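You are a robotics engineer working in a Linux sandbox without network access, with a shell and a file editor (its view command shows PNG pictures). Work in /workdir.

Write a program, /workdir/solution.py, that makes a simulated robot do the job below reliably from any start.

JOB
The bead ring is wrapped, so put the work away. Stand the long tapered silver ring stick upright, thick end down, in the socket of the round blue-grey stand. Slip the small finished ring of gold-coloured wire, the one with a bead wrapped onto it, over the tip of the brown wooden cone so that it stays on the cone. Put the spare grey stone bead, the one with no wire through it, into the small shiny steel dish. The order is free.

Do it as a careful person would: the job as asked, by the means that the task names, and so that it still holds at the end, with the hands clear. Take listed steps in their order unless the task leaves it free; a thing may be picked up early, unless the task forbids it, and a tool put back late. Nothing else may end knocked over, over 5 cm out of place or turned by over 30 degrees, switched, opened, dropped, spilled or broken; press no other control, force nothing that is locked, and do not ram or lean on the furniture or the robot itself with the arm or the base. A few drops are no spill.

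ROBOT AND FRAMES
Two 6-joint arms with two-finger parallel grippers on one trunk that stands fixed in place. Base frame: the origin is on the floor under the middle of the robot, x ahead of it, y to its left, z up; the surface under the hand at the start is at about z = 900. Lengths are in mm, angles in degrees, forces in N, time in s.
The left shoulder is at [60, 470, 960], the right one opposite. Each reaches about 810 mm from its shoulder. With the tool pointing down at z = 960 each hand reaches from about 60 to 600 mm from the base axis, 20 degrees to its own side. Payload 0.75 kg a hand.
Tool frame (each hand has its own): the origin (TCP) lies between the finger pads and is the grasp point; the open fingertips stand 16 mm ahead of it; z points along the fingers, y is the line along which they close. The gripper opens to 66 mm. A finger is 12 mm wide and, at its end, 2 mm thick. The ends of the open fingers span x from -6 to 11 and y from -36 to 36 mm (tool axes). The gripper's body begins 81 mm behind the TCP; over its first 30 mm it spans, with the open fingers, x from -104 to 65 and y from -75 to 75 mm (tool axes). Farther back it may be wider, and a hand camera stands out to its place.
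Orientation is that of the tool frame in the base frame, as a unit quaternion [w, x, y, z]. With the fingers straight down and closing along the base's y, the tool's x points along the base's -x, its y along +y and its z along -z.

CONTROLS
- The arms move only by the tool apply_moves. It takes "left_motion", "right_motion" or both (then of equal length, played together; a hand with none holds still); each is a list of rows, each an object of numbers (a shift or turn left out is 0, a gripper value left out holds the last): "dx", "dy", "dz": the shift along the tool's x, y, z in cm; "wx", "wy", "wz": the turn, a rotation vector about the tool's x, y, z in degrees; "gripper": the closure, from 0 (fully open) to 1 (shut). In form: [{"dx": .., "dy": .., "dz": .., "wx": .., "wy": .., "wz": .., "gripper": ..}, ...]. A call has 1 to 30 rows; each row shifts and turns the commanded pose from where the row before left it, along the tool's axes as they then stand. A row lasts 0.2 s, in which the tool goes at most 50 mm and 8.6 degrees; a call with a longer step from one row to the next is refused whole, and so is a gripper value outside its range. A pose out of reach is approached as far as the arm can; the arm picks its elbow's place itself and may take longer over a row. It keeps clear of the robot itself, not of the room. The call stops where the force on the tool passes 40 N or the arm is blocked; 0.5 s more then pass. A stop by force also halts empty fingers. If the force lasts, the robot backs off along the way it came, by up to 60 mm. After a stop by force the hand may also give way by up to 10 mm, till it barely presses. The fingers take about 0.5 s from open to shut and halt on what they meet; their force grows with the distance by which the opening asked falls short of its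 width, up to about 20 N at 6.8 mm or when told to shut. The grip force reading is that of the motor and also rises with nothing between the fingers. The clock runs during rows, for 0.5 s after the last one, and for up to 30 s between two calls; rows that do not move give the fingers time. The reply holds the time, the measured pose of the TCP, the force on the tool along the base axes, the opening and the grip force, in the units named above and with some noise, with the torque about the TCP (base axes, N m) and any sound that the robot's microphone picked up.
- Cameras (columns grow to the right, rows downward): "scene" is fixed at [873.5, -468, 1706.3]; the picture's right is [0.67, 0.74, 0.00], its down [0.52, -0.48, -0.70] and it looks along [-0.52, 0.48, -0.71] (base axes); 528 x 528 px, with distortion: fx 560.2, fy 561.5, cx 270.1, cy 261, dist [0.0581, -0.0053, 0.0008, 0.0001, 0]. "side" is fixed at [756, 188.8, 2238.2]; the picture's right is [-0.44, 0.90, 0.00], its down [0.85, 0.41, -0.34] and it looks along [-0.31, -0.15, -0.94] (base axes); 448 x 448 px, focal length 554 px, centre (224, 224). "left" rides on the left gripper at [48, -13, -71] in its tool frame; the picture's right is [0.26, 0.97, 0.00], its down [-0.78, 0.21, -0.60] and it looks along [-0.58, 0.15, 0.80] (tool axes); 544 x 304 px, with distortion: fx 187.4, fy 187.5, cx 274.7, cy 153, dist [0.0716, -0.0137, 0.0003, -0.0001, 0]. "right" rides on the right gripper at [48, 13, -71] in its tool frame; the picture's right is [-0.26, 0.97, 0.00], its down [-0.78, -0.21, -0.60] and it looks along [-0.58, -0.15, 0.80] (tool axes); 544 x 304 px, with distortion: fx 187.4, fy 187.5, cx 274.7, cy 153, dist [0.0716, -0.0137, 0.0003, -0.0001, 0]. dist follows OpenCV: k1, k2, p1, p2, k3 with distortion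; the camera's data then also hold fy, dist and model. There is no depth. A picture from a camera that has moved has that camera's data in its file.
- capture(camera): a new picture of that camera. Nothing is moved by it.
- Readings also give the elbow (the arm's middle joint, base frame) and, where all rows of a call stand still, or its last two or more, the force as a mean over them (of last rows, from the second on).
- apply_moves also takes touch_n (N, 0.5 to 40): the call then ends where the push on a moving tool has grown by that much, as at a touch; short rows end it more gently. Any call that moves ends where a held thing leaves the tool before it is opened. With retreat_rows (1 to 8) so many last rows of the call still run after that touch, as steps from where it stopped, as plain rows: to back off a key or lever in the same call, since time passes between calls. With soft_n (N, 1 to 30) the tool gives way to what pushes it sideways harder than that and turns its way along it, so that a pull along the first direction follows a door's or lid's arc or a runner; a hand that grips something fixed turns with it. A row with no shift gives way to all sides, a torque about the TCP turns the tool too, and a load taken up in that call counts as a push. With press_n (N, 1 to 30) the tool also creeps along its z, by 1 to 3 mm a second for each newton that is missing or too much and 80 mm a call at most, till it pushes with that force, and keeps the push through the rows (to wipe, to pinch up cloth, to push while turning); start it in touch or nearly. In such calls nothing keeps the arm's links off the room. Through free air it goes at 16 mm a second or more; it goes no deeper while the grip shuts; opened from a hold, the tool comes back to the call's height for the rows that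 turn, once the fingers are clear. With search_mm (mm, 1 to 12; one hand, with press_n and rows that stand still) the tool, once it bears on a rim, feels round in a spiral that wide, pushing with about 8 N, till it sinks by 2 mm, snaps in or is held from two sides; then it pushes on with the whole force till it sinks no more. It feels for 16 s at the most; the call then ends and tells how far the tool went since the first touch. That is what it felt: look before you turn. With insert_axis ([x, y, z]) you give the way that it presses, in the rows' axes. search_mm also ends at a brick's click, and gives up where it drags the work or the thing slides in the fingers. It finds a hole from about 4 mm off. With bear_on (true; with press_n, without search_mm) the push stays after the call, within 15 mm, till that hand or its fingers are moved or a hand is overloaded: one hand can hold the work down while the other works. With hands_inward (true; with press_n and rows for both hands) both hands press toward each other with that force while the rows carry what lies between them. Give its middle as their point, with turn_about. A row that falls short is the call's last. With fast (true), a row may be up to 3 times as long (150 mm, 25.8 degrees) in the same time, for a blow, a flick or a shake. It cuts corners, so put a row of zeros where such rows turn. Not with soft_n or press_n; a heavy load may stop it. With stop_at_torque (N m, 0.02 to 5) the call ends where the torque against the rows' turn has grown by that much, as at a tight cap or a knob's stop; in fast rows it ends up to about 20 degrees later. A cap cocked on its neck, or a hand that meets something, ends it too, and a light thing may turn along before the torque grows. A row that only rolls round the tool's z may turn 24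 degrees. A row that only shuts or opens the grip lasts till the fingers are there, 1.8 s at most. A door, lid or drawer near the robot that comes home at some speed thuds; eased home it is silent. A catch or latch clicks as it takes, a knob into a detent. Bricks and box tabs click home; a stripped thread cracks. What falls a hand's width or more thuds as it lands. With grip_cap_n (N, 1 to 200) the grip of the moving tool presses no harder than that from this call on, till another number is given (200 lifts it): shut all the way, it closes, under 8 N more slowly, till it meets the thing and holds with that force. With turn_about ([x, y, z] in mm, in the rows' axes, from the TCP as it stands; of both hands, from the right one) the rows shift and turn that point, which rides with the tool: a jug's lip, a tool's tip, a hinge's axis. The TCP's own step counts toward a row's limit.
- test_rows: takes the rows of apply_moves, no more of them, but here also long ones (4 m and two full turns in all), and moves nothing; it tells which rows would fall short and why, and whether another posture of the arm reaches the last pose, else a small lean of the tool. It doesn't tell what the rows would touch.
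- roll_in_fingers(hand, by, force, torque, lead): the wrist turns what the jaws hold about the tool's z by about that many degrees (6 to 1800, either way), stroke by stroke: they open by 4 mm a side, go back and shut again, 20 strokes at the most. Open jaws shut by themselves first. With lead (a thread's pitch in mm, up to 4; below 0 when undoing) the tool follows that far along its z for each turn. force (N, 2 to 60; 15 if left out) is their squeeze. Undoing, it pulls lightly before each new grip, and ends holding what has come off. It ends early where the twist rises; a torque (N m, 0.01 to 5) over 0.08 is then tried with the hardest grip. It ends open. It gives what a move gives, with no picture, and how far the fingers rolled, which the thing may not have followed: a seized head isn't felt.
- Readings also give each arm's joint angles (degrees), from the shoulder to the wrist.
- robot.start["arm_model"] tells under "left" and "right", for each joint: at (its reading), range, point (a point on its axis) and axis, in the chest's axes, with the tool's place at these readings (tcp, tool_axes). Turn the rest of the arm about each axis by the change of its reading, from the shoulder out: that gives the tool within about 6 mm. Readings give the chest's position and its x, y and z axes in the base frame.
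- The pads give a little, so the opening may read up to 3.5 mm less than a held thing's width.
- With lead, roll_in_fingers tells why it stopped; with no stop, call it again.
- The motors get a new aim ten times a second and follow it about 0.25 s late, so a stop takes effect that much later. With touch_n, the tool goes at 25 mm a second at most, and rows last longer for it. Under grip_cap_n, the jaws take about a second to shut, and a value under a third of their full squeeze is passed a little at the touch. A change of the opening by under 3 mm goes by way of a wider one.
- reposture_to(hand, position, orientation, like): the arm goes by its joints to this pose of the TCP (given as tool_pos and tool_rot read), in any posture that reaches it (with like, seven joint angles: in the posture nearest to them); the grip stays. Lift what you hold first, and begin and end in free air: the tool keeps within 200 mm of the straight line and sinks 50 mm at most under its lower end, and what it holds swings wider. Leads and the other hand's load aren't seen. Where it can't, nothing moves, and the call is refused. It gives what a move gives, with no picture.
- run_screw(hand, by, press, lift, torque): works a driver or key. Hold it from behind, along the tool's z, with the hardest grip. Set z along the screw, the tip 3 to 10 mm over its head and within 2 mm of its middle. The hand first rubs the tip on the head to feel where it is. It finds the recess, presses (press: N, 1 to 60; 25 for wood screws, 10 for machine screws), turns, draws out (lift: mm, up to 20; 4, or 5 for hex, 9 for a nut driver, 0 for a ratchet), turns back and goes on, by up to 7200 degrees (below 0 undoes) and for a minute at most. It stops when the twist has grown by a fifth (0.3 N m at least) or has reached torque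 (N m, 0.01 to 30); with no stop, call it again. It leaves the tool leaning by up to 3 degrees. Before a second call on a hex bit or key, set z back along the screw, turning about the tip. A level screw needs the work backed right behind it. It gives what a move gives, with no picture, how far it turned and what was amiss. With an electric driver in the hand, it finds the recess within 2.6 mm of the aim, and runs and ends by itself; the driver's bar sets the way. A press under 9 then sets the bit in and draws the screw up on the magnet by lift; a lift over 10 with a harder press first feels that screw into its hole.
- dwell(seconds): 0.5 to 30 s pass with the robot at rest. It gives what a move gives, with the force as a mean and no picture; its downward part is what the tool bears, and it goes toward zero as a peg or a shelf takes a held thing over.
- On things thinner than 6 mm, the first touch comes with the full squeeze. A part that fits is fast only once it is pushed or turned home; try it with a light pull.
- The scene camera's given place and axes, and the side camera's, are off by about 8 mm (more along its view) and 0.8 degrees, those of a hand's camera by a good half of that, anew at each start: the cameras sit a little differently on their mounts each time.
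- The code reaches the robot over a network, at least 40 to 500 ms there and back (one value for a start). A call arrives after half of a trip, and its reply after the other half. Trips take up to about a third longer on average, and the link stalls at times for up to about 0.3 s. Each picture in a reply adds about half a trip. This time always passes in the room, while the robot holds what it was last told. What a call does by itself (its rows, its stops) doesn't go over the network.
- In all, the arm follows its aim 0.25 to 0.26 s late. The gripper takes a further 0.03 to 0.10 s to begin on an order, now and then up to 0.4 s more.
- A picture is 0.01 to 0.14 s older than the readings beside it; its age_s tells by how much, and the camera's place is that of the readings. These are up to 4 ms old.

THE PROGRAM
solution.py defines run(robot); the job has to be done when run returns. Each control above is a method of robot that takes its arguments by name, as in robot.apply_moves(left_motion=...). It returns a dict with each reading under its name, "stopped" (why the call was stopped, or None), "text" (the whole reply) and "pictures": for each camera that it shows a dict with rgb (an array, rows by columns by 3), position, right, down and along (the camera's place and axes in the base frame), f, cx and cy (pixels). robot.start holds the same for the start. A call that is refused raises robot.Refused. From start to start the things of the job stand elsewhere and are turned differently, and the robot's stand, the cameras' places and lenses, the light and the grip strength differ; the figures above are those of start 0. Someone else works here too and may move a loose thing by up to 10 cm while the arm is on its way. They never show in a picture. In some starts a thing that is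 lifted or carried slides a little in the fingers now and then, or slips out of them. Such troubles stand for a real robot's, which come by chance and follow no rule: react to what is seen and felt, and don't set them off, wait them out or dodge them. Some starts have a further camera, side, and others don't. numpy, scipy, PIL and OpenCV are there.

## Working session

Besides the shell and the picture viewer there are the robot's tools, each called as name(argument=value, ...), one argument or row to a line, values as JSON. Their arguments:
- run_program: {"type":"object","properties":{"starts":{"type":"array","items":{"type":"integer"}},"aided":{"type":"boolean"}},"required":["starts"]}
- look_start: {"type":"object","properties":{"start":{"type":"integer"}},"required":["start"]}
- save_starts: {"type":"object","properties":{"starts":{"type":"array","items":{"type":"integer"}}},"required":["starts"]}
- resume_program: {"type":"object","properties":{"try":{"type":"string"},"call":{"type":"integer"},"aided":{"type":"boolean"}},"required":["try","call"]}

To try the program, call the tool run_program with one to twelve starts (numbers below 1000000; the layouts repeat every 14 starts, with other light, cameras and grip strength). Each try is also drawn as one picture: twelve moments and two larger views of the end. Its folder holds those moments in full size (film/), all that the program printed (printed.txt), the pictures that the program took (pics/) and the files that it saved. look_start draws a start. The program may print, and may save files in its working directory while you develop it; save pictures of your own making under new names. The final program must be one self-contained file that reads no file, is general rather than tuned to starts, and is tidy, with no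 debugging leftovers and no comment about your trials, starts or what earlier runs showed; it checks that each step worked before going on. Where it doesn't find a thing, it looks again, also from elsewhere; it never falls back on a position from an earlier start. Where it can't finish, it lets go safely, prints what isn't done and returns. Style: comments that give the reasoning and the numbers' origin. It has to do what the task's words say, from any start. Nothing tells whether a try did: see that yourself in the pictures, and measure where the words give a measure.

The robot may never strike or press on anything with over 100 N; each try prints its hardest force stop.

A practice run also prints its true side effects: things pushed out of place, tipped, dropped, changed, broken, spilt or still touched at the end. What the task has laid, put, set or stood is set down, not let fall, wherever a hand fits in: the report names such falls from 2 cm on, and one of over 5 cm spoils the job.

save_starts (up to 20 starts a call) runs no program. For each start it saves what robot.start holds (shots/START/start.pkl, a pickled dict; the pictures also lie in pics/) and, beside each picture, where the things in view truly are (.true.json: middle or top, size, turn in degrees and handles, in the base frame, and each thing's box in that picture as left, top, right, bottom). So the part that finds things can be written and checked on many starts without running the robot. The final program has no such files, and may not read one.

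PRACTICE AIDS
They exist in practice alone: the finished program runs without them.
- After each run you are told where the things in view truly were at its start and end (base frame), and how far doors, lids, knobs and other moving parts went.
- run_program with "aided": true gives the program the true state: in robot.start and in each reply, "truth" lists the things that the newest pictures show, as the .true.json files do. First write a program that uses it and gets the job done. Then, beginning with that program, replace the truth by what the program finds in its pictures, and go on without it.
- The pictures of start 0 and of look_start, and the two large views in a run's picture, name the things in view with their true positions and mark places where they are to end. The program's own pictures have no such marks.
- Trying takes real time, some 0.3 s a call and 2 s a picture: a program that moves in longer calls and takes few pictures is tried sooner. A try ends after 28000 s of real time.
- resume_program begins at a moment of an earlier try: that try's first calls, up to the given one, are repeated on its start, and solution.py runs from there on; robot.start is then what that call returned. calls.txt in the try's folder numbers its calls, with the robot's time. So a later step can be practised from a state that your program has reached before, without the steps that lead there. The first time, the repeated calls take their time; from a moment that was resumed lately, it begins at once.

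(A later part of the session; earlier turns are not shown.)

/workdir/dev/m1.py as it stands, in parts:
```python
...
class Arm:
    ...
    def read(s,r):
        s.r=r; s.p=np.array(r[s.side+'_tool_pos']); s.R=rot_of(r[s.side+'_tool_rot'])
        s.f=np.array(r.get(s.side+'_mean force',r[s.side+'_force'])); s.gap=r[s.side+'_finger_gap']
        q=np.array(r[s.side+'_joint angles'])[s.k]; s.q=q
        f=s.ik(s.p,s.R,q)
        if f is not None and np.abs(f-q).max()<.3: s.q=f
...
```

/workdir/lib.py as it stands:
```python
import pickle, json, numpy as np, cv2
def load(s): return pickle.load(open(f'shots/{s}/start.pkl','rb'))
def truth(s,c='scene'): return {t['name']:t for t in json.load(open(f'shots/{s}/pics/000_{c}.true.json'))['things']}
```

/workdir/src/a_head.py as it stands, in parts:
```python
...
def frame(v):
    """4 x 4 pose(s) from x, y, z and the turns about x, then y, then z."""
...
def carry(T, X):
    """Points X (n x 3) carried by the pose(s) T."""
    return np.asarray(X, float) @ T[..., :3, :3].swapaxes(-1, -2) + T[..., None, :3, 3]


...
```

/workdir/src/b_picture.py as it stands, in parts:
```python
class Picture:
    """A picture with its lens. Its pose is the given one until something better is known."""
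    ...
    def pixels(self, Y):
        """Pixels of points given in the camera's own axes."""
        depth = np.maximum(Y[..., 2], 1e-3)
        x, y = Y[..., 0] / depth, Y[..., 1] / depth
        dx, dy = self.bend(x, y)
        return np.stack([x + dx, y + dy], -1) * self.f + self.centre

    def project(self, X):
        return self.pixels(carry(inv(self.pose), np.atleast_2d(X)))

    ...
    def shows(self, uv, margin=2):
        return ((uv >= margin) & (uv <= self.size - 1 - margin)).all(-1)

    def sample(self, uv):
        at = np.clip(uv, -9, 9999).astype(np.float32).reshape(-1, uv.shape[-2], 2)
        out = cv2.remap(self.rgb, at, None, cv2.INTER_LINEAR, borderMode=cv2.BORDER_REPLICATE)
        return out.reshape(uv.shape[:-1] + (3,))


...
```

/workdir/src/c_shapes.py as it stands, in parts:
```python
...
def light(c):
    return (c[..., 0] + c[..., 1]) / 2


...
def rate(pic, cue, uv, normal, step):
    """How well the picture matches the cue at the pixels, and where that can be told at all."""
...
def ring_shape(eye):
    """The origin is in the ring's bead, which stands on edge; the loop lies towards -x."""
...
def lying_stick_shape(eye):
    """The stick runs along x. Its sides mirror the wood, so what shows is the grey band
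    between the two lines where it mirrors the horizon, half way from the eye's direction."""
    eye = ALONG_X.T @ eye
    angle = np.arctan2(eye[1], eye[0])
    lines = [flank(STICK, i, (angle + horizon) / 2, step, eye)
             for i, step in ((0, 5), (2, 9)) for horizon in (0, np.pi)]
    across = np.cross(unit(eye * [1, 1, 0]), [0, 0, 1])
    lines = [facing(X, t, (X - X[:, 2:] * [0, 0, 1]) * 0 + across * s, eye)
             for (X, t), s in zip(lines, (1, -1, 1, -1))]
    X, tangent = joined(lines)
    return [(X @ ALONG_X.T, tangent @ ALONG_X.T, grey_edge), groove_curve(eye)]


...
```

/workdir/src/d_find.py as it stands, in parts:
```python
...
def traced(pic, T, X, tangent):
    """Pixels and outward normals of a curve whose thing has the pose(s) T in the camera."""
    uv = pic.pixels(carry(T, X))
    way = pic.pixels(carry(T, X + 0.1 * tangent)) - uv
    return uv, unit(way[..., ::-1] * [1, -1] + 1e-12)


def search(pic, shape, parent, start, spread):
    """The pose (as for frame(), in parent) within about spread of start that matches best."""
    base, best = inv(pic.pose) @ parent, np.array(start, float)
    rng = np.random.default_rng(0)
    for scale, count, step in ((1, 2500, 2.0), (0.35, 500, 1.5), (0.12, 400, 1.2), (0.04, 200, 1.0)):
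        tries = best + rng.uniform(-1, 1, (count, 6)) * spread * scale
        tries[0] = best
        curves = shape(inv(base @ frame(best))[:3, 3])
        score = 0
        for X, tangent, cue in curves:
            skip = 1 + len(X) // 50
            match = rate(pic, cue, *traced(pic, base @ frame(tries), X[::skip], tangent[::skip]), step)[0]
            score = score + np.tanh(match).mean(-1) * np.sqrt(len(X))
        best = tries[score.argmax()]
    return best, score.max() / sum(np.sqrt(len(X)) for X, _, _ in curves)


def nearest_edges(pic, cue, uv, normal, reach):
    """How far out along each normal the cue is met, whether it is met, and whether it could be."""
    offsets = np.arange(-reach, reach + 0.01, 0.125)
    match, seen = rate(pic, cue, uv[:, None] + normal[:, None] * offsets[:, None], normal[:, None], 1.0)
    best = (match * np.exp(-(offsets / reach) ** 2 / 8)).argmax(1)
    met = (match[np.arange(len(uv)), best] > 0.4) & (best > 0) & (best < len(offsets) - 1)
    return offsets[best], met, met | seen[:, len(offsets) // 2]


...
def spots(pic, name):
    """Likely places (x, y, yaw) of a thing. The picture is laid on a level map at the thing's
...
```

View /workdir/pics/m.png

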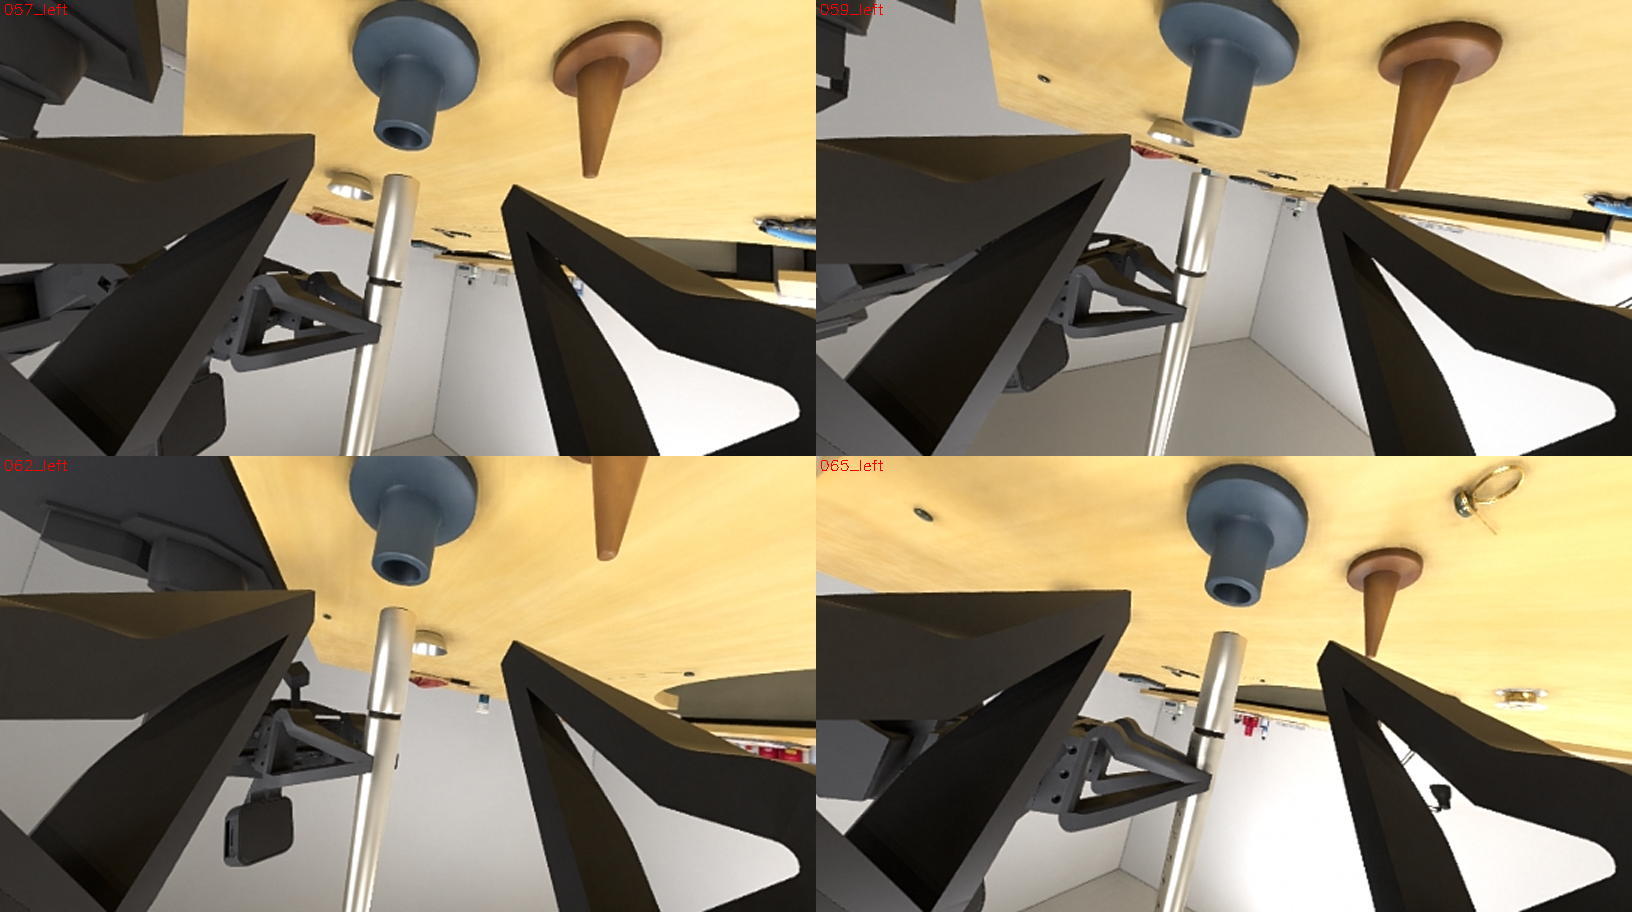

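```bash
cd /workdir; python3 - <<'E'
import re
s=open('src/d_find.py').read()
old=s[s.index('def search('):s.index('def nearest_edges')]
new='''def search(pic, shape, base, start, spread):
    """The pose within about spread of start (both as for frame(), and relative to base, a pose
    in the camera) that matches the picture best, and its score, from 0 to 1."""
    best, rng = np.array(start, float), np.random.default_rng(0)
    for scale, count, step in ((1, 2500, 2.0), (0.35, 500, 1.5), (0.12, 400, 1.2), (0.04, 200, 1.0)):
        tries = best + rng.uniform(-1, 1, (count, 6)) * spread * scale
        tries[0] = best
        score, weight, T = np.zeros(count), 0, base @ frame(tries)
        for X, tangent, cue in shape(inv(T[0])[:3, 3]):
            shown = np.flatnonzero(pic.shows(pic.pixels(carry(T[0], X))))
            weight += np.sqrt(max(len(shown), len(X) / 2))  # up to half may lie outside the picture
            if len(shown):
                some = shown[::1 + len(shown) // 50]
                match = rate(pic, cue, *traced(pic, T, X[some], tangent[some]), step)[0]
                score += np.tanh(match).mean(-1) * np.sqrt(len(shown))
        best = tries[score.argmax()]
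    return best, score.max() / weight


'''
s=s.replace(old,new)
open('src/d_find.py','w').write(s)
s=open('src/c_shapes.py').read()
s=s.replace("(X - X[:, 2:] * [0, 0, 1]) * 0 + across * s","across * s")
open('src/c_shapes.py','w').write(s)
E
cat > t4.py <<'E'
import sys,time
for f in ('a_head','b_picture','c_shapes','d_find'): exec(open(f'src/{f}.py').read())
from lib import *
np.set_printoptions(suppress=True,linewidth=200,precision=2)
TN={'stand':'ring stick stand','cone':'ring cone','dish':'weighing dish','bead':'stone bead','ring':'wrapped bead ring','stick':'ring stick'}
rows=[]
for s in range(int(sys.argv[1]),int(sys.argv[2])):
    d=load(s); T=truth(s%14); T.update(truth(s))
    for cam in ('scene','side'):
        if cam not in d['pictures']: continue
        p=Picture(cam,d['pictures'][cam]); out=[]
        for c in spots(p,'bead'):
            if c[0]>650: continue
            vb,sb=search(p,bead_shape,inv(p.pose),[c[0],c[1],903,0,0,0],(3,3,0,0,0,90))
            vr,sr=search(p,ring_shape,inv(p.pose),[c[0],c[1],905.5,0,-10,0],(4,4,0,0,0,180))
            _,sl=search(p,lambda e:ring_shape(e)[:1],inv(p.pose),vr,np.zeros(6))
            dark=light(p.sample(p.project(vb[:3]))[0])
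            near=min(TN,key=lambda n:norm(c[:2]-T[TN[n]]['centre'][:2])); e=norm(c[:2]-T[TN[near]]['centre'][:2])
            if e>40: near='?%d,%d'%tuple(c[:2])
            out.append(f'{near}: b{sb:.2f} r{sr:.2f} l{sl:.2f} d{dark:.2f} e{e:.0f} |')
        print(s,cam,*sorted(out))
E
(python3 t4.py 0 20 > /tmp/a.txt &  python3 t4.py 20 40 > /tmp/b.txt; wait); cat /tmp/a.txt /tmp/b.txt
```

```text
0 scene ?324,234: b0.21 r0.51 l0.73 d0.10 e65 | bead: b0.78 r0.71 l0.83 d0.41 e11 | cone: b0.04 r0.33 l0.56 d0.32 e12 | cone: b0.44 r0.55 l0.70 d0.25 e19 | ring: b0.94 r0.92 l0.86 d0.31 e12 | stand: b0.00 r0.16 l0.31 d0.15 e8 |
0 side ?190,206: b0.00 r0.00 l0.00 d0.11 e159 | ?286,222: b0.48 r0.58 l0.63 d0.38 e85 | bead: b0.96 r0.64 l0.65 d0.31 e12 | cone: b0.26 r0.47 l0.61 d0.42 e5 | ring: b0.91 r0.69 l0.60 d0.46 e13 | stand: b0.00 r0.17 l0.34 d0.03 e23 |
1 scene ?338,-122: b0.16 r0.53 l0.78 d0.13 e56 | ?584,-210: b0.42 r0.49 l0.51 d0.47 e61 | bead: b0.92 r0.87 l0.88 d0.38 e21 | cone: b0.00 r0.31 l0.60 d0.37 e17 | ring: b0.70 r0.75 l0.65 d0.56 e29 |
1 side ?190,128: b0.00 r0.21 l0.39 d0.10 e188 | ?210,-584: b0.52 r0.47 l0.49 d0.28 e193 | ?324,-636: b0.53 r0.66 l0.62 d0.19 e233 | ?382,-628: b0.00 r0.24 l0.48 d0.12 e242 | bead: b0.94 r0.70 l0.75 d0.33 e12 | stand: b0.00 r0.29 l0.55 d0.08 e26 |
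2 scene ?196,-220: b0.30 r0.31 l0.36 d0.18 e259 | ?372,28: b0.00 r0.30 l0.57 d0.05 e49 | ?492,434: b0.00 r0.00 l0.00 d0.05 e314 | ?534,476: b0.15 r0.33 l0.51 d0.05 e361 | bead: b0.94 r0.69 l0.82 d0.38 e18 |
2 side ?190,-198: b0.00 r0.00 l0.00 d0.07 e246 | ?246,-148: b0.29 r0.31 l0.20 d0.08 e171 | bead: b0.92 r0.53 l0.45 d0.39 e8 | ring: b0.80 r0.75 l0.70 d0.53 e17 | stand: b0.00 r0.28 l0.55 d0.08 e22 |
3 scene ?312,-118: b0.16 r0.51 l0.75 d0.12 e68 | bead: b0.93 r0.85 l0.85 d0.44 e12 | cone: b0.00 r0.33 l0.60 d0.34 e4 | ring: b0.69 r0.71 l0.77 d0.63 e14 |
3 side ?190,246: b0.00 r0.00 l0.00 d0.08 e133 | ?194,-278: b0.00 r0.00 l0.00 d0.09 e194 | ?202,-216: b0.00 r0.11 l0.21 d0.11 e192 | bead: b0.96 r0.61 l0.57 d0.32 e9 | stand: b0.00 r0.29 l0.57 d0.05 e30 |
4 scene ?198,352: b0.00 r0.29 l0.59 d0.12 e197 | ?316,138: b0.12 r0.55 l0.74 d0.09 e117 | ?554,572: b0.81 r0.80 l0.88 d0.36 e368 | bead: b0.93 r0.70 l0.66 d0.35 e14 | ring: b0.98 r0.84 l0.78 d0.25 e34 |
4 side ?242,-220: b0.27 r0.21 l0.00 d0.09 e72 | bead: b0.98 r0.64 l0.63 d0.33 e10 | ring: b0.94 r0.80 l0.79 d0.41 e18 | stand: b0.00 r0.24 l0.47 d0.06 e16 |
5 scene ?294,-4: b0.00 r0.36 l0.58 d0.12 e68 | ?540,-158: b0.41 r0.56 l0.59 d0.25 e105 | bead: b0.95 r0.73 l0.82 d0.43 e26 | ring: b0.80 r0.89 l0.90 d0.49 e30 |
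5 side ?198,44: b0.00 r0.13 l0.24 d0.11 e127 | ?216,-174: b0.00 r0.17 l0.31 d0.11 e95 | ?220,-300: b0.00 r0.03 l0.06 d0.04 e143 | ?274,-258: b0.40 r0.33 l0.09 d0.14 e123 | bead: b0.93 r0.52 l0.49 d0.36 e4 | stand: b0.00 r0.12 l0.22 d0.04 e13 |
6 scene ?288,-50: b0.18 r0.51 l0.86 d0.13 e78 | bead: b0.94 r0.89 l0.87 d0.32 e6 | ring: b0.76 r0.72 l0.77 d0.45 e11 |
6 side ?190,-328: b0.00 r0.00 l0.00 d0.14 e253 | ?206,-354: b0.00 r0.09 l0.17 d0.04 e260 | ?238,-228: b0.38 r0.53 l0.75 d0.27 e158 | bead: b0.95 r0.53 l0.47 d0.32 e12 | ring: b0.71 r0.61 l0.57 d0.74 e16 | stand: b0.00 r0.18 l0.36 d0.04 e12 |
7 scene ?190,426: b0.00 r0.00 l0.00 d0.09 e337 | ?296,-2: b0.00 r0.47 l0.74 d0.10 e66 | ?554,-158: b0.33 r0.48 l0.59 d0.30 e91 | bead: b0.90 r0.77 l0.83 d0.32 e9 | ring: b0.78 r0.72 l0.74 d0.41 e5 |
7 side ?190,-264: b0.00 r0.00 l0.00 d0.16 e147 | ?190,-290: b0.00 r0.00 l0.00 d0.09 e135 | ?190,70: b0.00 r0.00 l0.00 d0.11 e130 | bead: b0.95 r0.56 l0.38 d0.31 e3 | ring: b0.90 r0.82 l0.72 d0.48 e10 | stand: b0.00 r0.27 l0.53 d0.07 e22 |
8 scene ?326,-106: b0.15 r0.51 l0.76 d0.14 e50 | ?576,-234: b0.44 r0.69 l0.81 d0.39 e73 | bead: b0.96 r0.89 l0.89 d0.33 e26 | cone: b0.00 r0.32 l0.63 d0.39 e32 | ring: b0.83 r0.74 l0.93 d0.52 e29 |
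8 side ?312,522: b0.39 r0.50 l0.65 d0.40 e453 | bead: b0.98 r0.85 l0.90 d0.33 e4 | ring: b0.61 r0.48 l0.66 d0.48 e9 | stand: b0.03 r0.37 l0.63 d0.12 e26 |
9 scene ?190,376: b0.00 r0.05 l0.10 d0.10 e258 | ?298,36: b0.19 r0.47 l0.73 d0.12 e84 | ?554,480: b0.71 r0.68 l0.74 d0.37 e381 | bead: b0.89 r0.68 l0.60 d0.42 e14 | ring: b0.90 r0.83 l0.88 d0.52 e16 |
9 side ?322,626: b0.09 r0.47 l0.46 d0.19 e461 | bead: b0.95 r0.64 l0.77 d0.34 e8 | cone: b0.10 r0.41 l0.71 d0.40 e1 | stand: b0.00 r0.22 l0.43 d0.05 e20 |
10 scene bead: b0.96 r0.81 l0.83 d0.30 e4 | cone: b0.05 r0.37 l0.67 d0.36 e7 | ring: b0.89 r0.74 l0.58 d0.34 e7 | stand: b0.00 r0.39 l0.66 d0.09 e34 |
10 side ?224,140: b0.05 r0.17 l0.24 d0.03 e129 | ?234,84: b0.09 r0.31 l0.59 d0.12 e126 | ?306,-152: b0.31 r0.38 l0.22 d0.08 e99 | bead: b0.98 r0.79 l0.80 d0.32 e10 | ring: b0.14 r0.40 l0.80 d0.13 e35 | stand: b0.00 r0.15 l0.28 d0.04 e13 |
11 scene ?194,402: b0.39 r0.35 l0.55 d0.24 e212 | ?270,22: b0.04 r0.44 l0.69 d0.13 e90 | ?540,-120: b0.31 r0.43 l0.56 d0.44 e105 | bead: b0.84 r0.62 l0.52 d0.29 e20 | cone: b0.00 r0.30 l0.59 d0.27 e17 | ring: b0.95 r0.81 l0.71 d0.34 e28 |
11 side ?190,-214: b0.00 r0.00 l0.00 d0.09 e116 | ?194,104: b0.00 r0.00 l0.00 d0.06 e118 | ?208,192: b0.00 r0.28 l0.53 d0.09 e55 | bead: b0.90 r0.59 l0.53 d0.26 e5 | stand: b0.00 r0.07 l0.14 d0.03 e3 |
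12 scene ?578,-170: b0.48 r0.63 l0.58 d0.32 e68 | bead: b0.93 r0.82 l0.88 d0.34 e16 | cone: b0.01 r0.34 l0.65 d0.37 e18 | ring: b0.80 r0.76 l0.75 d0.55 e18 | stand: b0.00 r0.26 l0.47 d0.19 e26 | stand: b0.00 r0.35 l0.65 d0.11 e24 |
12 side ?190,48: b0.00 r0.00 l0.00 d0.03 e135 | ?212,-148: b0.15 r0.33 l0.54 d0.10 e196 | ?212,6: b0.00 r0.22 l0.42 d0.09 e149 | ?248,-258: b0.08 r0.35 l0.57 d0.13 e135 | stand: b0.00 r0.10 l0.21 d0.04 e10 |
13 scene ?328,80: b0.00 r0.46 l0.70 d0.05 e59 | ?564,506: b0.71 r0.72 l0.77 d0.38 e383 | bead: b0.91 r0.59 l0.54 d0.29 e9 | cone: b0.03 r0.30 l0.51 d0.28 e2 | ring: b0.72 r0.77 l0.79 d0.47 e6 | stand: b0.00 r0.07 l0.15 d0.12 e8 |
13 side bead: b0.97 r0.68 l0.68 d0.32 e16 | ring: b0.80 r0.63 l0.69 d0.58 e25 | stand: b0.00 r0.27 l0.53 d0.07 e36 |
14 scene ?330,216: b0.00 r0.42 l0.73 d0.07 e47 | ?570,34: b0.52 r0.50 l0.48 d0.27 e75 | bead: b0.93 r0.77 l0.89 d0.37 e7 | cone: b0.16 r0.41 l0.67 d0.26 e5 | ring: b0.96 r0.82 l0.84 d0.27 e17 | stand: b0.00 r0.15 l0.30 d0.14 e3 |
14 side ?192,54: b0.00 r0.00 l0.00 d0.07 e181 | ?202,288: b0.00 r0.10 l0.19 d0.11 e116 | ?206,-162: b0.11 r0.31 l0.56 d0.12 e67 | ?214,50: b0.00 r0.30 l0.56 d0.13 e171 | ring: b0.92 r0.67 l0.71 d0.37 e4 | stand: b0.00 r0.33 l0.63 d0.05 e24 |
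15 scene ?310,-140: b0.21 r0.53 l0.74 d0.15 e86 | bead: b0.96 r0.93 l0.94 d0.36 e16 | ring: b0.67 r0.78 l0.77 d0.55 e19 | stand: b0.49 r0.49 l0.45 d0.26 e37 |
15 side ?200,-626: b0.00 r0.17 l0.31 d0.07 e236 | ?338,-510: b0.00 r0.00 l0.00 d0.11 e117 | ?348,-394: b0.14 r0.25 l0.48 d0.06 e64 | bead: b0.97 r0.48 l0.46 d0.31 e6 | ring: b0.65 r0.77 l0.68 d0.47 e11 | stand: b0.00 r0.16 l0.32 d0.03 e15 |
16 scene ?242,-522: b0.24 r0.34 l0.54 d0.08 e236 | ?306,6: b0.00 r0.46 l0.67 d0.12 e60 | bead: b0.87 r0.63 l0.58 d0.42 e20 | cone: b0.33 r0.40 l0.65 d0.29 e12 | ring: b0.97 r0.89 l0.81 d0.29 e32 | stand: b0.00 r0.23 l0.43 d0.15 e16 |
16 side ?570,-154: b0.37 r0.65 l0.71 d0.21 e75 | bead: b0.97 r0.57 l0.54 d0.31 e13 | ring: b0.91 r0.93 l0.89 d0.39 e18 | stand: b0.00 r0.27 l0.52 d0.06 e25 |
17 scene ?196,328: b0.39 r0.37 l0.52 d0.17 e201 | ?266,-70: b0.00 r0.44 l0.68 d0.14 e94 | ?544,-232: b0.31 r0.46 l0.62 d0.38 e103 | bead: b0.92 r0.72 l0.63 d0.42 e22 | ring: b0.92 r0.85 l0.90 d0.40 e34 |
17 side ?196,-244: b0.00 r0.07 l0.14 d0.07 e193 | ?550,408: b0.80 r0.71 l0.81 d0.65 e263 | bead: b0.96 r0.53 l0.54 d0.37 e9 | stand: b0.00 r0.19 l0.37 d0.03 e20 |
18 scene ?192,212: b0.00 r0.00 l0.00 d0.06 e182 | ?350,72: b0.13 r0.45 l0.70 d0.07 e43 | ?556,512: b0.88 r0.91 l0.93 d0.46 e319 | bead: b0.91 r0.60 l0.66 d0.45 e6 | ring: b0.98 r0.88 l0.94 d0.36 e10 |
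18 side ?240,120: b0.47 r0.53 l0.65 d0.40 e150 | ?552,516: b0.80 r0.71 l0.82 d0.64 e320 | bead: b0.98 r0.56 l0.57 d0.35 e7 | cone: b0.19 r0.48 l0.62 d0.36 e2 | ring: b0.96 r0.62 l0.63 d0.64 e7 | stand: b0.00 r0.25 l0.49 d0.08 e25 |
19 scene ?348,48: b0.03 r0.47 l0.73 d0.06 e69 | ?370,636: b0.60 r0.55 l0.56 d0.19 e448 | ?548,456: b0.86 r0.84 l0.81 d0.37 e293 | bead: b0.92 r0.67 l0.69 d0.34 e8 | ring: b0.88 r0.83 l0.88 d0.35 e14 |
19 side ?190,-300: b0.00 r0.00 l0.00 d0.11 e170 | ?192,-276: b0.00 r0.00 l0.00 d0.16 e177 | ?220,-38: b0.00 r0.15 l0.30 d0.08 e131 | bead: b0.96 r0.70 l0.78 d0.30 e14 | ring: b0.83 r0.73 l0.59 d0.49 e18 | stand: b0.00 r0.24 l0.46 d0.04 e3 |
20 scene ?194,402: b0.00 r0.00 l0.00 d0.11 e330 | ?304,8: b0.00 r0.42 l0.66 d0.12 e63 | bead: b0.93 r0.73 l0.77 d0.47 e11 | cone: b0.10 r0.40 l0.67 d0.31 e4 | ring: b0.82 r0.79 l0.73 d0.52 e6 |
20 side ?258,-290: b0.38 r0.33 l0.10 d0.11 e177 | bead: b0.96 r0.55 l0.44 d0.34 e8 | ring: b0.87 r0.85 l0.76 d0.45 e15 | stand: b0.00 r0.26 l0.50 d0.07 e12 |
21 scene ?200,-326: b0.00 r0.00 l0.00 d0.10 e116 | ?202,-634: b0.00 r0.00 l0.01 d0.12 e313 | ?278,-272: b0.04 r0.28 l0.55 d0.21 e79 | bead: b0.91 r0.83 l0.83 d0.41 e20 | ring: b0.80 r0.55 l0.42 d0.57 e13 | stand: b0.07 r0.46 l0.77 d0.12 e36 |
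21 side ?194,148: b0.00 r0.00 l0.00 d0.10 e128 | ?198,-208: b0.00 r0.00 l0.00 d0.06 e178 | bead: b0.97 r0.62 l0.53 d0.31 e1 | stand: b0.00 r0.22 l0.43 d0.05 e20 |
22 scene ?328,-128: b0.18 r0.51 l0.76 d0.16 e66 | ?578,-218: b0.34 r0.44 l0.54 d0.45 e67 | bead: b0.93 r0.89 l0.88 d0.42 e17 | ring: b0.88 r0.77 l0.81 d0.46 e21 |
22 side ?190,-114: b0.00 r0.24 l0.45 d0.09 e176 | ?364,-378: b0.14 r0.25 l0.36 d0.12 e69 | ?412,-508: b0.39 r0.44 l0.60 d0.14 e159 | bead: b0.98 r0.55 l0.56 d0.36 e13 | stand: b0.00 r0.00 l0.00 d0.05 e13 |
23 scene ?308,20: b0.13 r0.47 l0.72 d0.09 e66 | bead: b0.91 r0.63 l0.74 d0.40 e11 | cone: b0.27 r0.41 l0.66 d0.23 e5 | cone: b0.50 r0.51 l0.55 d0.19 e35 | dish: b0.22 r0.25 l0.31 d0.35 e29 | ring: b0.86 r0.59 l0.52 d0.37 e1 |
23 side ?196,38: b0.00 r0.00 l0.00 d0.07 e174 | ?220,68: b0.00 r0.31 l0.57 d0.04 e154 | ?250,-246: b0.32 r0.27 l0.38 d0.07 e104 | bead: b0.98 r0.55 l0.52 d0.29 e8 | stand: b0.00 r0.12 l0.23 d0.03 e4 |
24 scene ?190,-384: b0.00 r0.03 l0.05 d0.10 e275 | ?208,-118: b0.00 r0.03 l0.05 d0.17 e160 | ?342,44: b0.05 r0.40 l0.76 d0.11 e40 | ?574,-66: b0.34 r0.59 l0.66 d0.27 e71 | bead: b0.96 r0.85 l0.91 d0.32 e13 | ring: b0.88 r0.75 l0.59 d0.46 e8 |
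24 side bead: b0.97 r0.62 l0.57 d0.34 e15 | cone: b0.05 r0.46 l0.68 d0.33 e17 | ring: b0.90 r0.79 l0.73 d0.65 e21 | stand: b0.00 r0.25 l0.50 d0.06 e38 |
25 scene ?208,-168: b0.02 r0.26 l0.53 d0.26 e114 | ?334,-14: b0.00 r0.43 l0.72 d0.17 e51 | ?564,-116: b0.14 r0.40 l0.71 d0.67 e81 | bead: b0.39 r0.38 l0.25 d0.47 e16 | ring: b0.94 r0.84 l0.74 d0.47 e7 |
25 side ?196,156: b0.00 r0.01 l0.03 d0.12 e80 | bead: b0.92 r0.61 l0.52 d0.33 e13 | ring: b0.79 r0.59 l0.62 d0.67 e21 | stand: b0.00 r0.20 l0.40 d0.08 e26 |
26 scene ?328,22: b0.22 r0.51 l0.68 d0.09 e53 | bead: b0.87 r0.61 l0.74 d0.38 e25 | cone: b0.00 r0.35 l0.58 d0.26 e22 | dish: b0.34 r0.37 l0.40 d0.36 e35 | ring: b0.89 r0.86 l0.90 d0.40 e18 | stand: b0.00 r0.16 l0.31 d0.12 e22 |
26 side ?190,-472: b0.00 r0.00 l0.00 d0.08 e243 | ?298,-440: b0.18 r0.47 l0.78 d0.24 e149 | bead: b0.95 r0.63 l0.67 d0.31 e11 | ring: b0.61 r0.68 l0.84 d0.58 e4 | stand: b0.00 r0.27 l0.53 d0.08 e19 |
27 scene ?340,72: b0.06 r0.46 l0.71 d0.06 e47 | ?564,498: b0.75 r0.70 l0.67 d0.38 e375 | bead: b0.82 r0.56 l0.53 d0.31 e18 | cone: b0.17 r0.37 l0.60 d0.24 e12 | ring: b0.66 r0.71 l0.78 d0.50 e19 | stand: b0.00 r0.07 l0.14 d0.11 e16 |
27 side ?192,98: b0.00 r0.02 l0.04 d0.11 e123 | ?196,-196: b0.00 r0.07 l0.13 d0.05 e132 | ?198,178: b0.00 r0.24 l0.45 d0.12 e184 | ?240,100: b0.26 r0.30 l0.42 d0.07 e96 | bead: b0.95 r0.54 l0.47 d0.28 e3 | stand: b0.00 r0.11 l0.22 d0.03 e12 |
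28 scene ?198,366: b0.00 r0.00 l0.00 d0.09 e136 | ?312,214: b0.09 r0.43 l0.72 d0.10 e59 | bead: b0.96 r0.70 l0.68 d0.32 e18 | cone: b0.27 r0.44 l0.61 d0.25 e13 | ring: b0.96 r0.95 l0.93 d0.28 e24 | stand: b0.00 r0.19 l0.36 d0.13 e18 |
28 side ?190,-8: b0.00 r0.00 l0.00 d0.05 e126 | ?202,74: b0.00 r0.24 l0.44 d0.09 e190 | ?206,-32: b0.00 r0.12 l0.23 d0.03 e97 | ?246,8: b0.08 r0.21 l0.38 d0.09 e124 | bead: b0.93 r0.54 l0.57 d0.33 e13 | stand: b0.14 r0.41 l0.66 d0.05 e18 |
29 scene ?192,152: b0.00 r0.14 l0.27 d0.12 e195 | ?244,178: b0.04 r0.31 l0.50 d0.07 e166 | ?250,312: b0.00 r0.17 l0.33 d0.06 e271 | ?318,-154: b0.01 r0.45 l0.69 d0.15 e94 | bead: b0.94 r0.90 l0.88 d0.32 e35 |
29 side ?190,-498: b0.00 r0.00 l0.00 d0.12 e132 | ?220,-368: b0.19 r0.39 l0.62 d0.15 e75 | bead: b0.94 r0.72 l0.74 d0.34 e11 | ring: b0.76 r0.82 l0.75 d0.45 e10 | stand: b0.00 r0.30 l0.59 d0.12 e30 |
30 scene ?290,-48: b0.00 r0.42 l0.72 d0.15 e75 | ?548,-178: b0.34 r0.60 l0.70 d0.37 e98 | bead: b0.95 r0.82 l0.83 d0.46 e6 | cone: b0.00 r0.30 l0.60 d0.32 e9 | ring: b0.95 r0.94 l0.92 d0.30 e4 | stand: b0.00 r0.24 l0.48 d0.19 e26 |
30 side ?198,-378: b0.00 r0.00 l0.00 d0.05 e220 | ?200,136: b0.00 r0.00 l0.00 d0.08 e124 | bead: b0.95 r0.49 l0.45 d0.33 e6 | ring: b0.77 r0.71 l0.62 d0.51 e17 | stand: b0.00 r0.19 l0.38 d0.03 e12 |
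31 scene ?264,-112: b0.16 r0.48 l0.76 d0.14 e105 | bead: b0.97 r0.84 l0.79 d0.33 e16 | cone: b0.18 r0.25 l0.45 d0.33 e25 | ring: b0.74 r0.92 l0.91 d0.52 e29 |
31 side ?190,-310: b0.00 r0.01 l0.03 d0.16 e203 | bead: b0.97 r0.61 l0.49 d0.32 e4 | cone: b0.26 r0.42 l0.41 d0.33 e7 | stand: b0.00 r0.28 l0.54 d0.08 e26 |
32 scene ?318,0: b0.00 r0.50 l0.79 d0.16 e52 | ?568,-112: b0.34 r0.64 l0.74 d0.62 e77 | ?574,-90: b0.23 r0.59 l0.69 d0.48 e74 | bead: b0.94 r0.83 l0.82 d0.38 e28 | cone: b0.02 r0.32 l0.63 d0.44 e10 | ring: b0.86 r0.64 l0.82 d0.60 e7 |
32 side ?198,-4: b0.03 r0.25 l0.47 d0.07 e166 | ?552,508: b0.89 r0.89 l0.95 d0.47 e313 | bead: b0.98 r0.47 l0.33 d0.35 e4 | cone: b0.24 r0.50 l0.75 d0.26 e8 | ring: b0.99 r0.78 l0.76 d0.26 e12 | stand: b0.00 r0.36 l0.69 d0.05 e27 |
33 scene ?232,364: b0.36 r0.33 l0.40 d0.30 e255 | ?558,456: b0.77 r0.84 l0.87 d0.41 e297 | bead: b0.91 r0.55 l0.56 d0.39 e4 | cone: b0.24 r0.40 l0.57 d0.23 e5 | ring: b0.79 r0.73 l0.68 d0.43 e8 | stand: b0.00 r0.44 l0.69 d0.04 e38 |
33 side ?206,-346: b0.00 r0.00 l0.00 d0.08 e142 | ?562,448: b0.79 r0.67 l0.67 d0.54 e292 | ?576,-166: b0.45 r0.60 l0.65 d0.21 e69 | bead: b0.97 r0.59 l0.61 d0.33 e10 | ring: b0.89 r0.89 l0.82 d0.39 e15 | stand: b0.00 r0.26 l0.51 d0.05 e8 |
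34 scene ?194,342: b0.00 r0.00 l0.00 d0.11 e284 | ?318,28: b0.21 r0.48 l0.76 d0.13 e64 | bead: b0.97 r0.63 l0.48 d0.38 e14 | cone: b0.06 r0.36 l0.68 d0.25 e10 | ring: b0.95 r0.93 l0.92 d0.27 e20 | stand: b0.00 r0.15 l0.29 d0.15 e12 |
34 side ?194,214: b0.00 r0.00 l0.00 d0.08 e208 | ?198,-162: b0.00 r0.00 l0.00 d0.12 e184 | bead: b0.96 r0.60 l0.53 d0.37 e2 | ring: b0.90 r0.85 l0.76 d0.48 e10 | stand: b0.00 r0.29 l0.57 d0.08 e23 |
35 scene ?198,346: b0.00 r0.00 l0.00 d0.11 e268 | ?322,26: b0.09 r0.47 l0.62 d0.11 e60 | bead: b0.88 r0.58 l0.62 d0.37 e14 | cone: b0.05 r0.39 l0.64 d0.33 e9 | ring: b0.98 r0.83 l0.90 d0.25 e23 | stand: b0.00 r0.20 l0.39 d0.13 e14 |
35 side ?192,-140: b0.00 r0.00 l0.00 d0.11 e206 | bead: b0.99 r0.55 l0.51 d0.36 e12 | cone: b0.12 r0.48 l0.82 d0.36 e8 | ring: b0.94 r0.86 l0.76 d0.46 e7 | stand: b0.00 r0.18 l0.36 d0.02 e10 |
36 scene ?194,428: b0.00 r0.14 l0.28 d0.09 e365 | ?292,-128: b0.21 r0.50 l0.77 d0.13 e89 | bead: b0.97 r0.94 l0.92 d0.33 e16 | ring: b0.82 r0.80 l0.73 d0.46 e19 |
36 side ?392,-402: b0.15 r0.31 l0.55 d0.12 e63 | ?402,-570: b0.00 r0.00 l0.00 d0.11 e221 | ?432,-562: b0.00 r0.05 l0.10 d0.10 e212 | ?454,-618: b0.35 r0.40 l0.54 d0.11 e269 | bead: b0.95 r0.61 l0.57 d0.34 e5 | stand: b0.00 r0.16 l0.29 d0.03 e19 |
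37 scene ?550,430: b0.79 r0.77 l0.77 d0.45 e339 | bead: b0.81 r0.51 l0.59 d0.33 e14 | cone: b0.12 r0.30 l0.54 d0.23 e18 | ring: b0.74 r0.69 l0.79 d0.57 e24 | stand: b0.00 r0.15 l0.29 d0.13 e26 | stand: b0.09 r0.47 l0.71 d0.08 e34 |
37 side ?202,-268: b0.00 r0.09 l0.16 d0.11 e125 | bead: b0.99 r0.68 l0.75 d0.35 e8 | stand: b0.00 r0.18 l0.35 d0.07 e20 |
38 scene ?194,372: b0.00 r0.00 l0.00 d0.10 e117 | ?196,-24: b0.00 r0.00 l0.00 d0.11 e170 | ?564,538: b0.81 r0.85 l0.90 d0.43 e419 | bead: b0.92 r0.55 l0.61 d0.31 e11 | cone: b0.07 r0.38 l0.67 d0.32 e16 | stand: b0.14 r0.47 l0.76 d0.07 e31 |
38 side ?222,190: b0.01 r0.35 l0.65 d0.14 e80 | ?258,-170: b0.08 r0.30 l0.57 d0.10 e144 | ?282,-312: b0.00 r0.35 l0.64 d0.10 e179 | bead: b0.96 r0.63 l0.70 d0.31 e7 | stand: b0.00 r0.00 l0.00 d0.03 e6 |
39 scene ?304,32: b0.04 r0.43 l0.59 d0.08 e56 | bead: b0.84 r0.53 l0.42 d0.30 e18 | cone: b0.00 r0.31 l0.56 d0.28 e16 | ring: b0.86 r0.78 l0.70 d0.48 e5 |
39 side ?204,-158: b0.00 r0.10 l0.19 d0.09 e123 | ?212,192: b0.23 r0.35 l0.58 d0.16 e51 | bead: b0.94 r0.52 l0.51 d0.31 e7 | stand: b0.00 r0.17 l0.33 d0.03 e14 |
```

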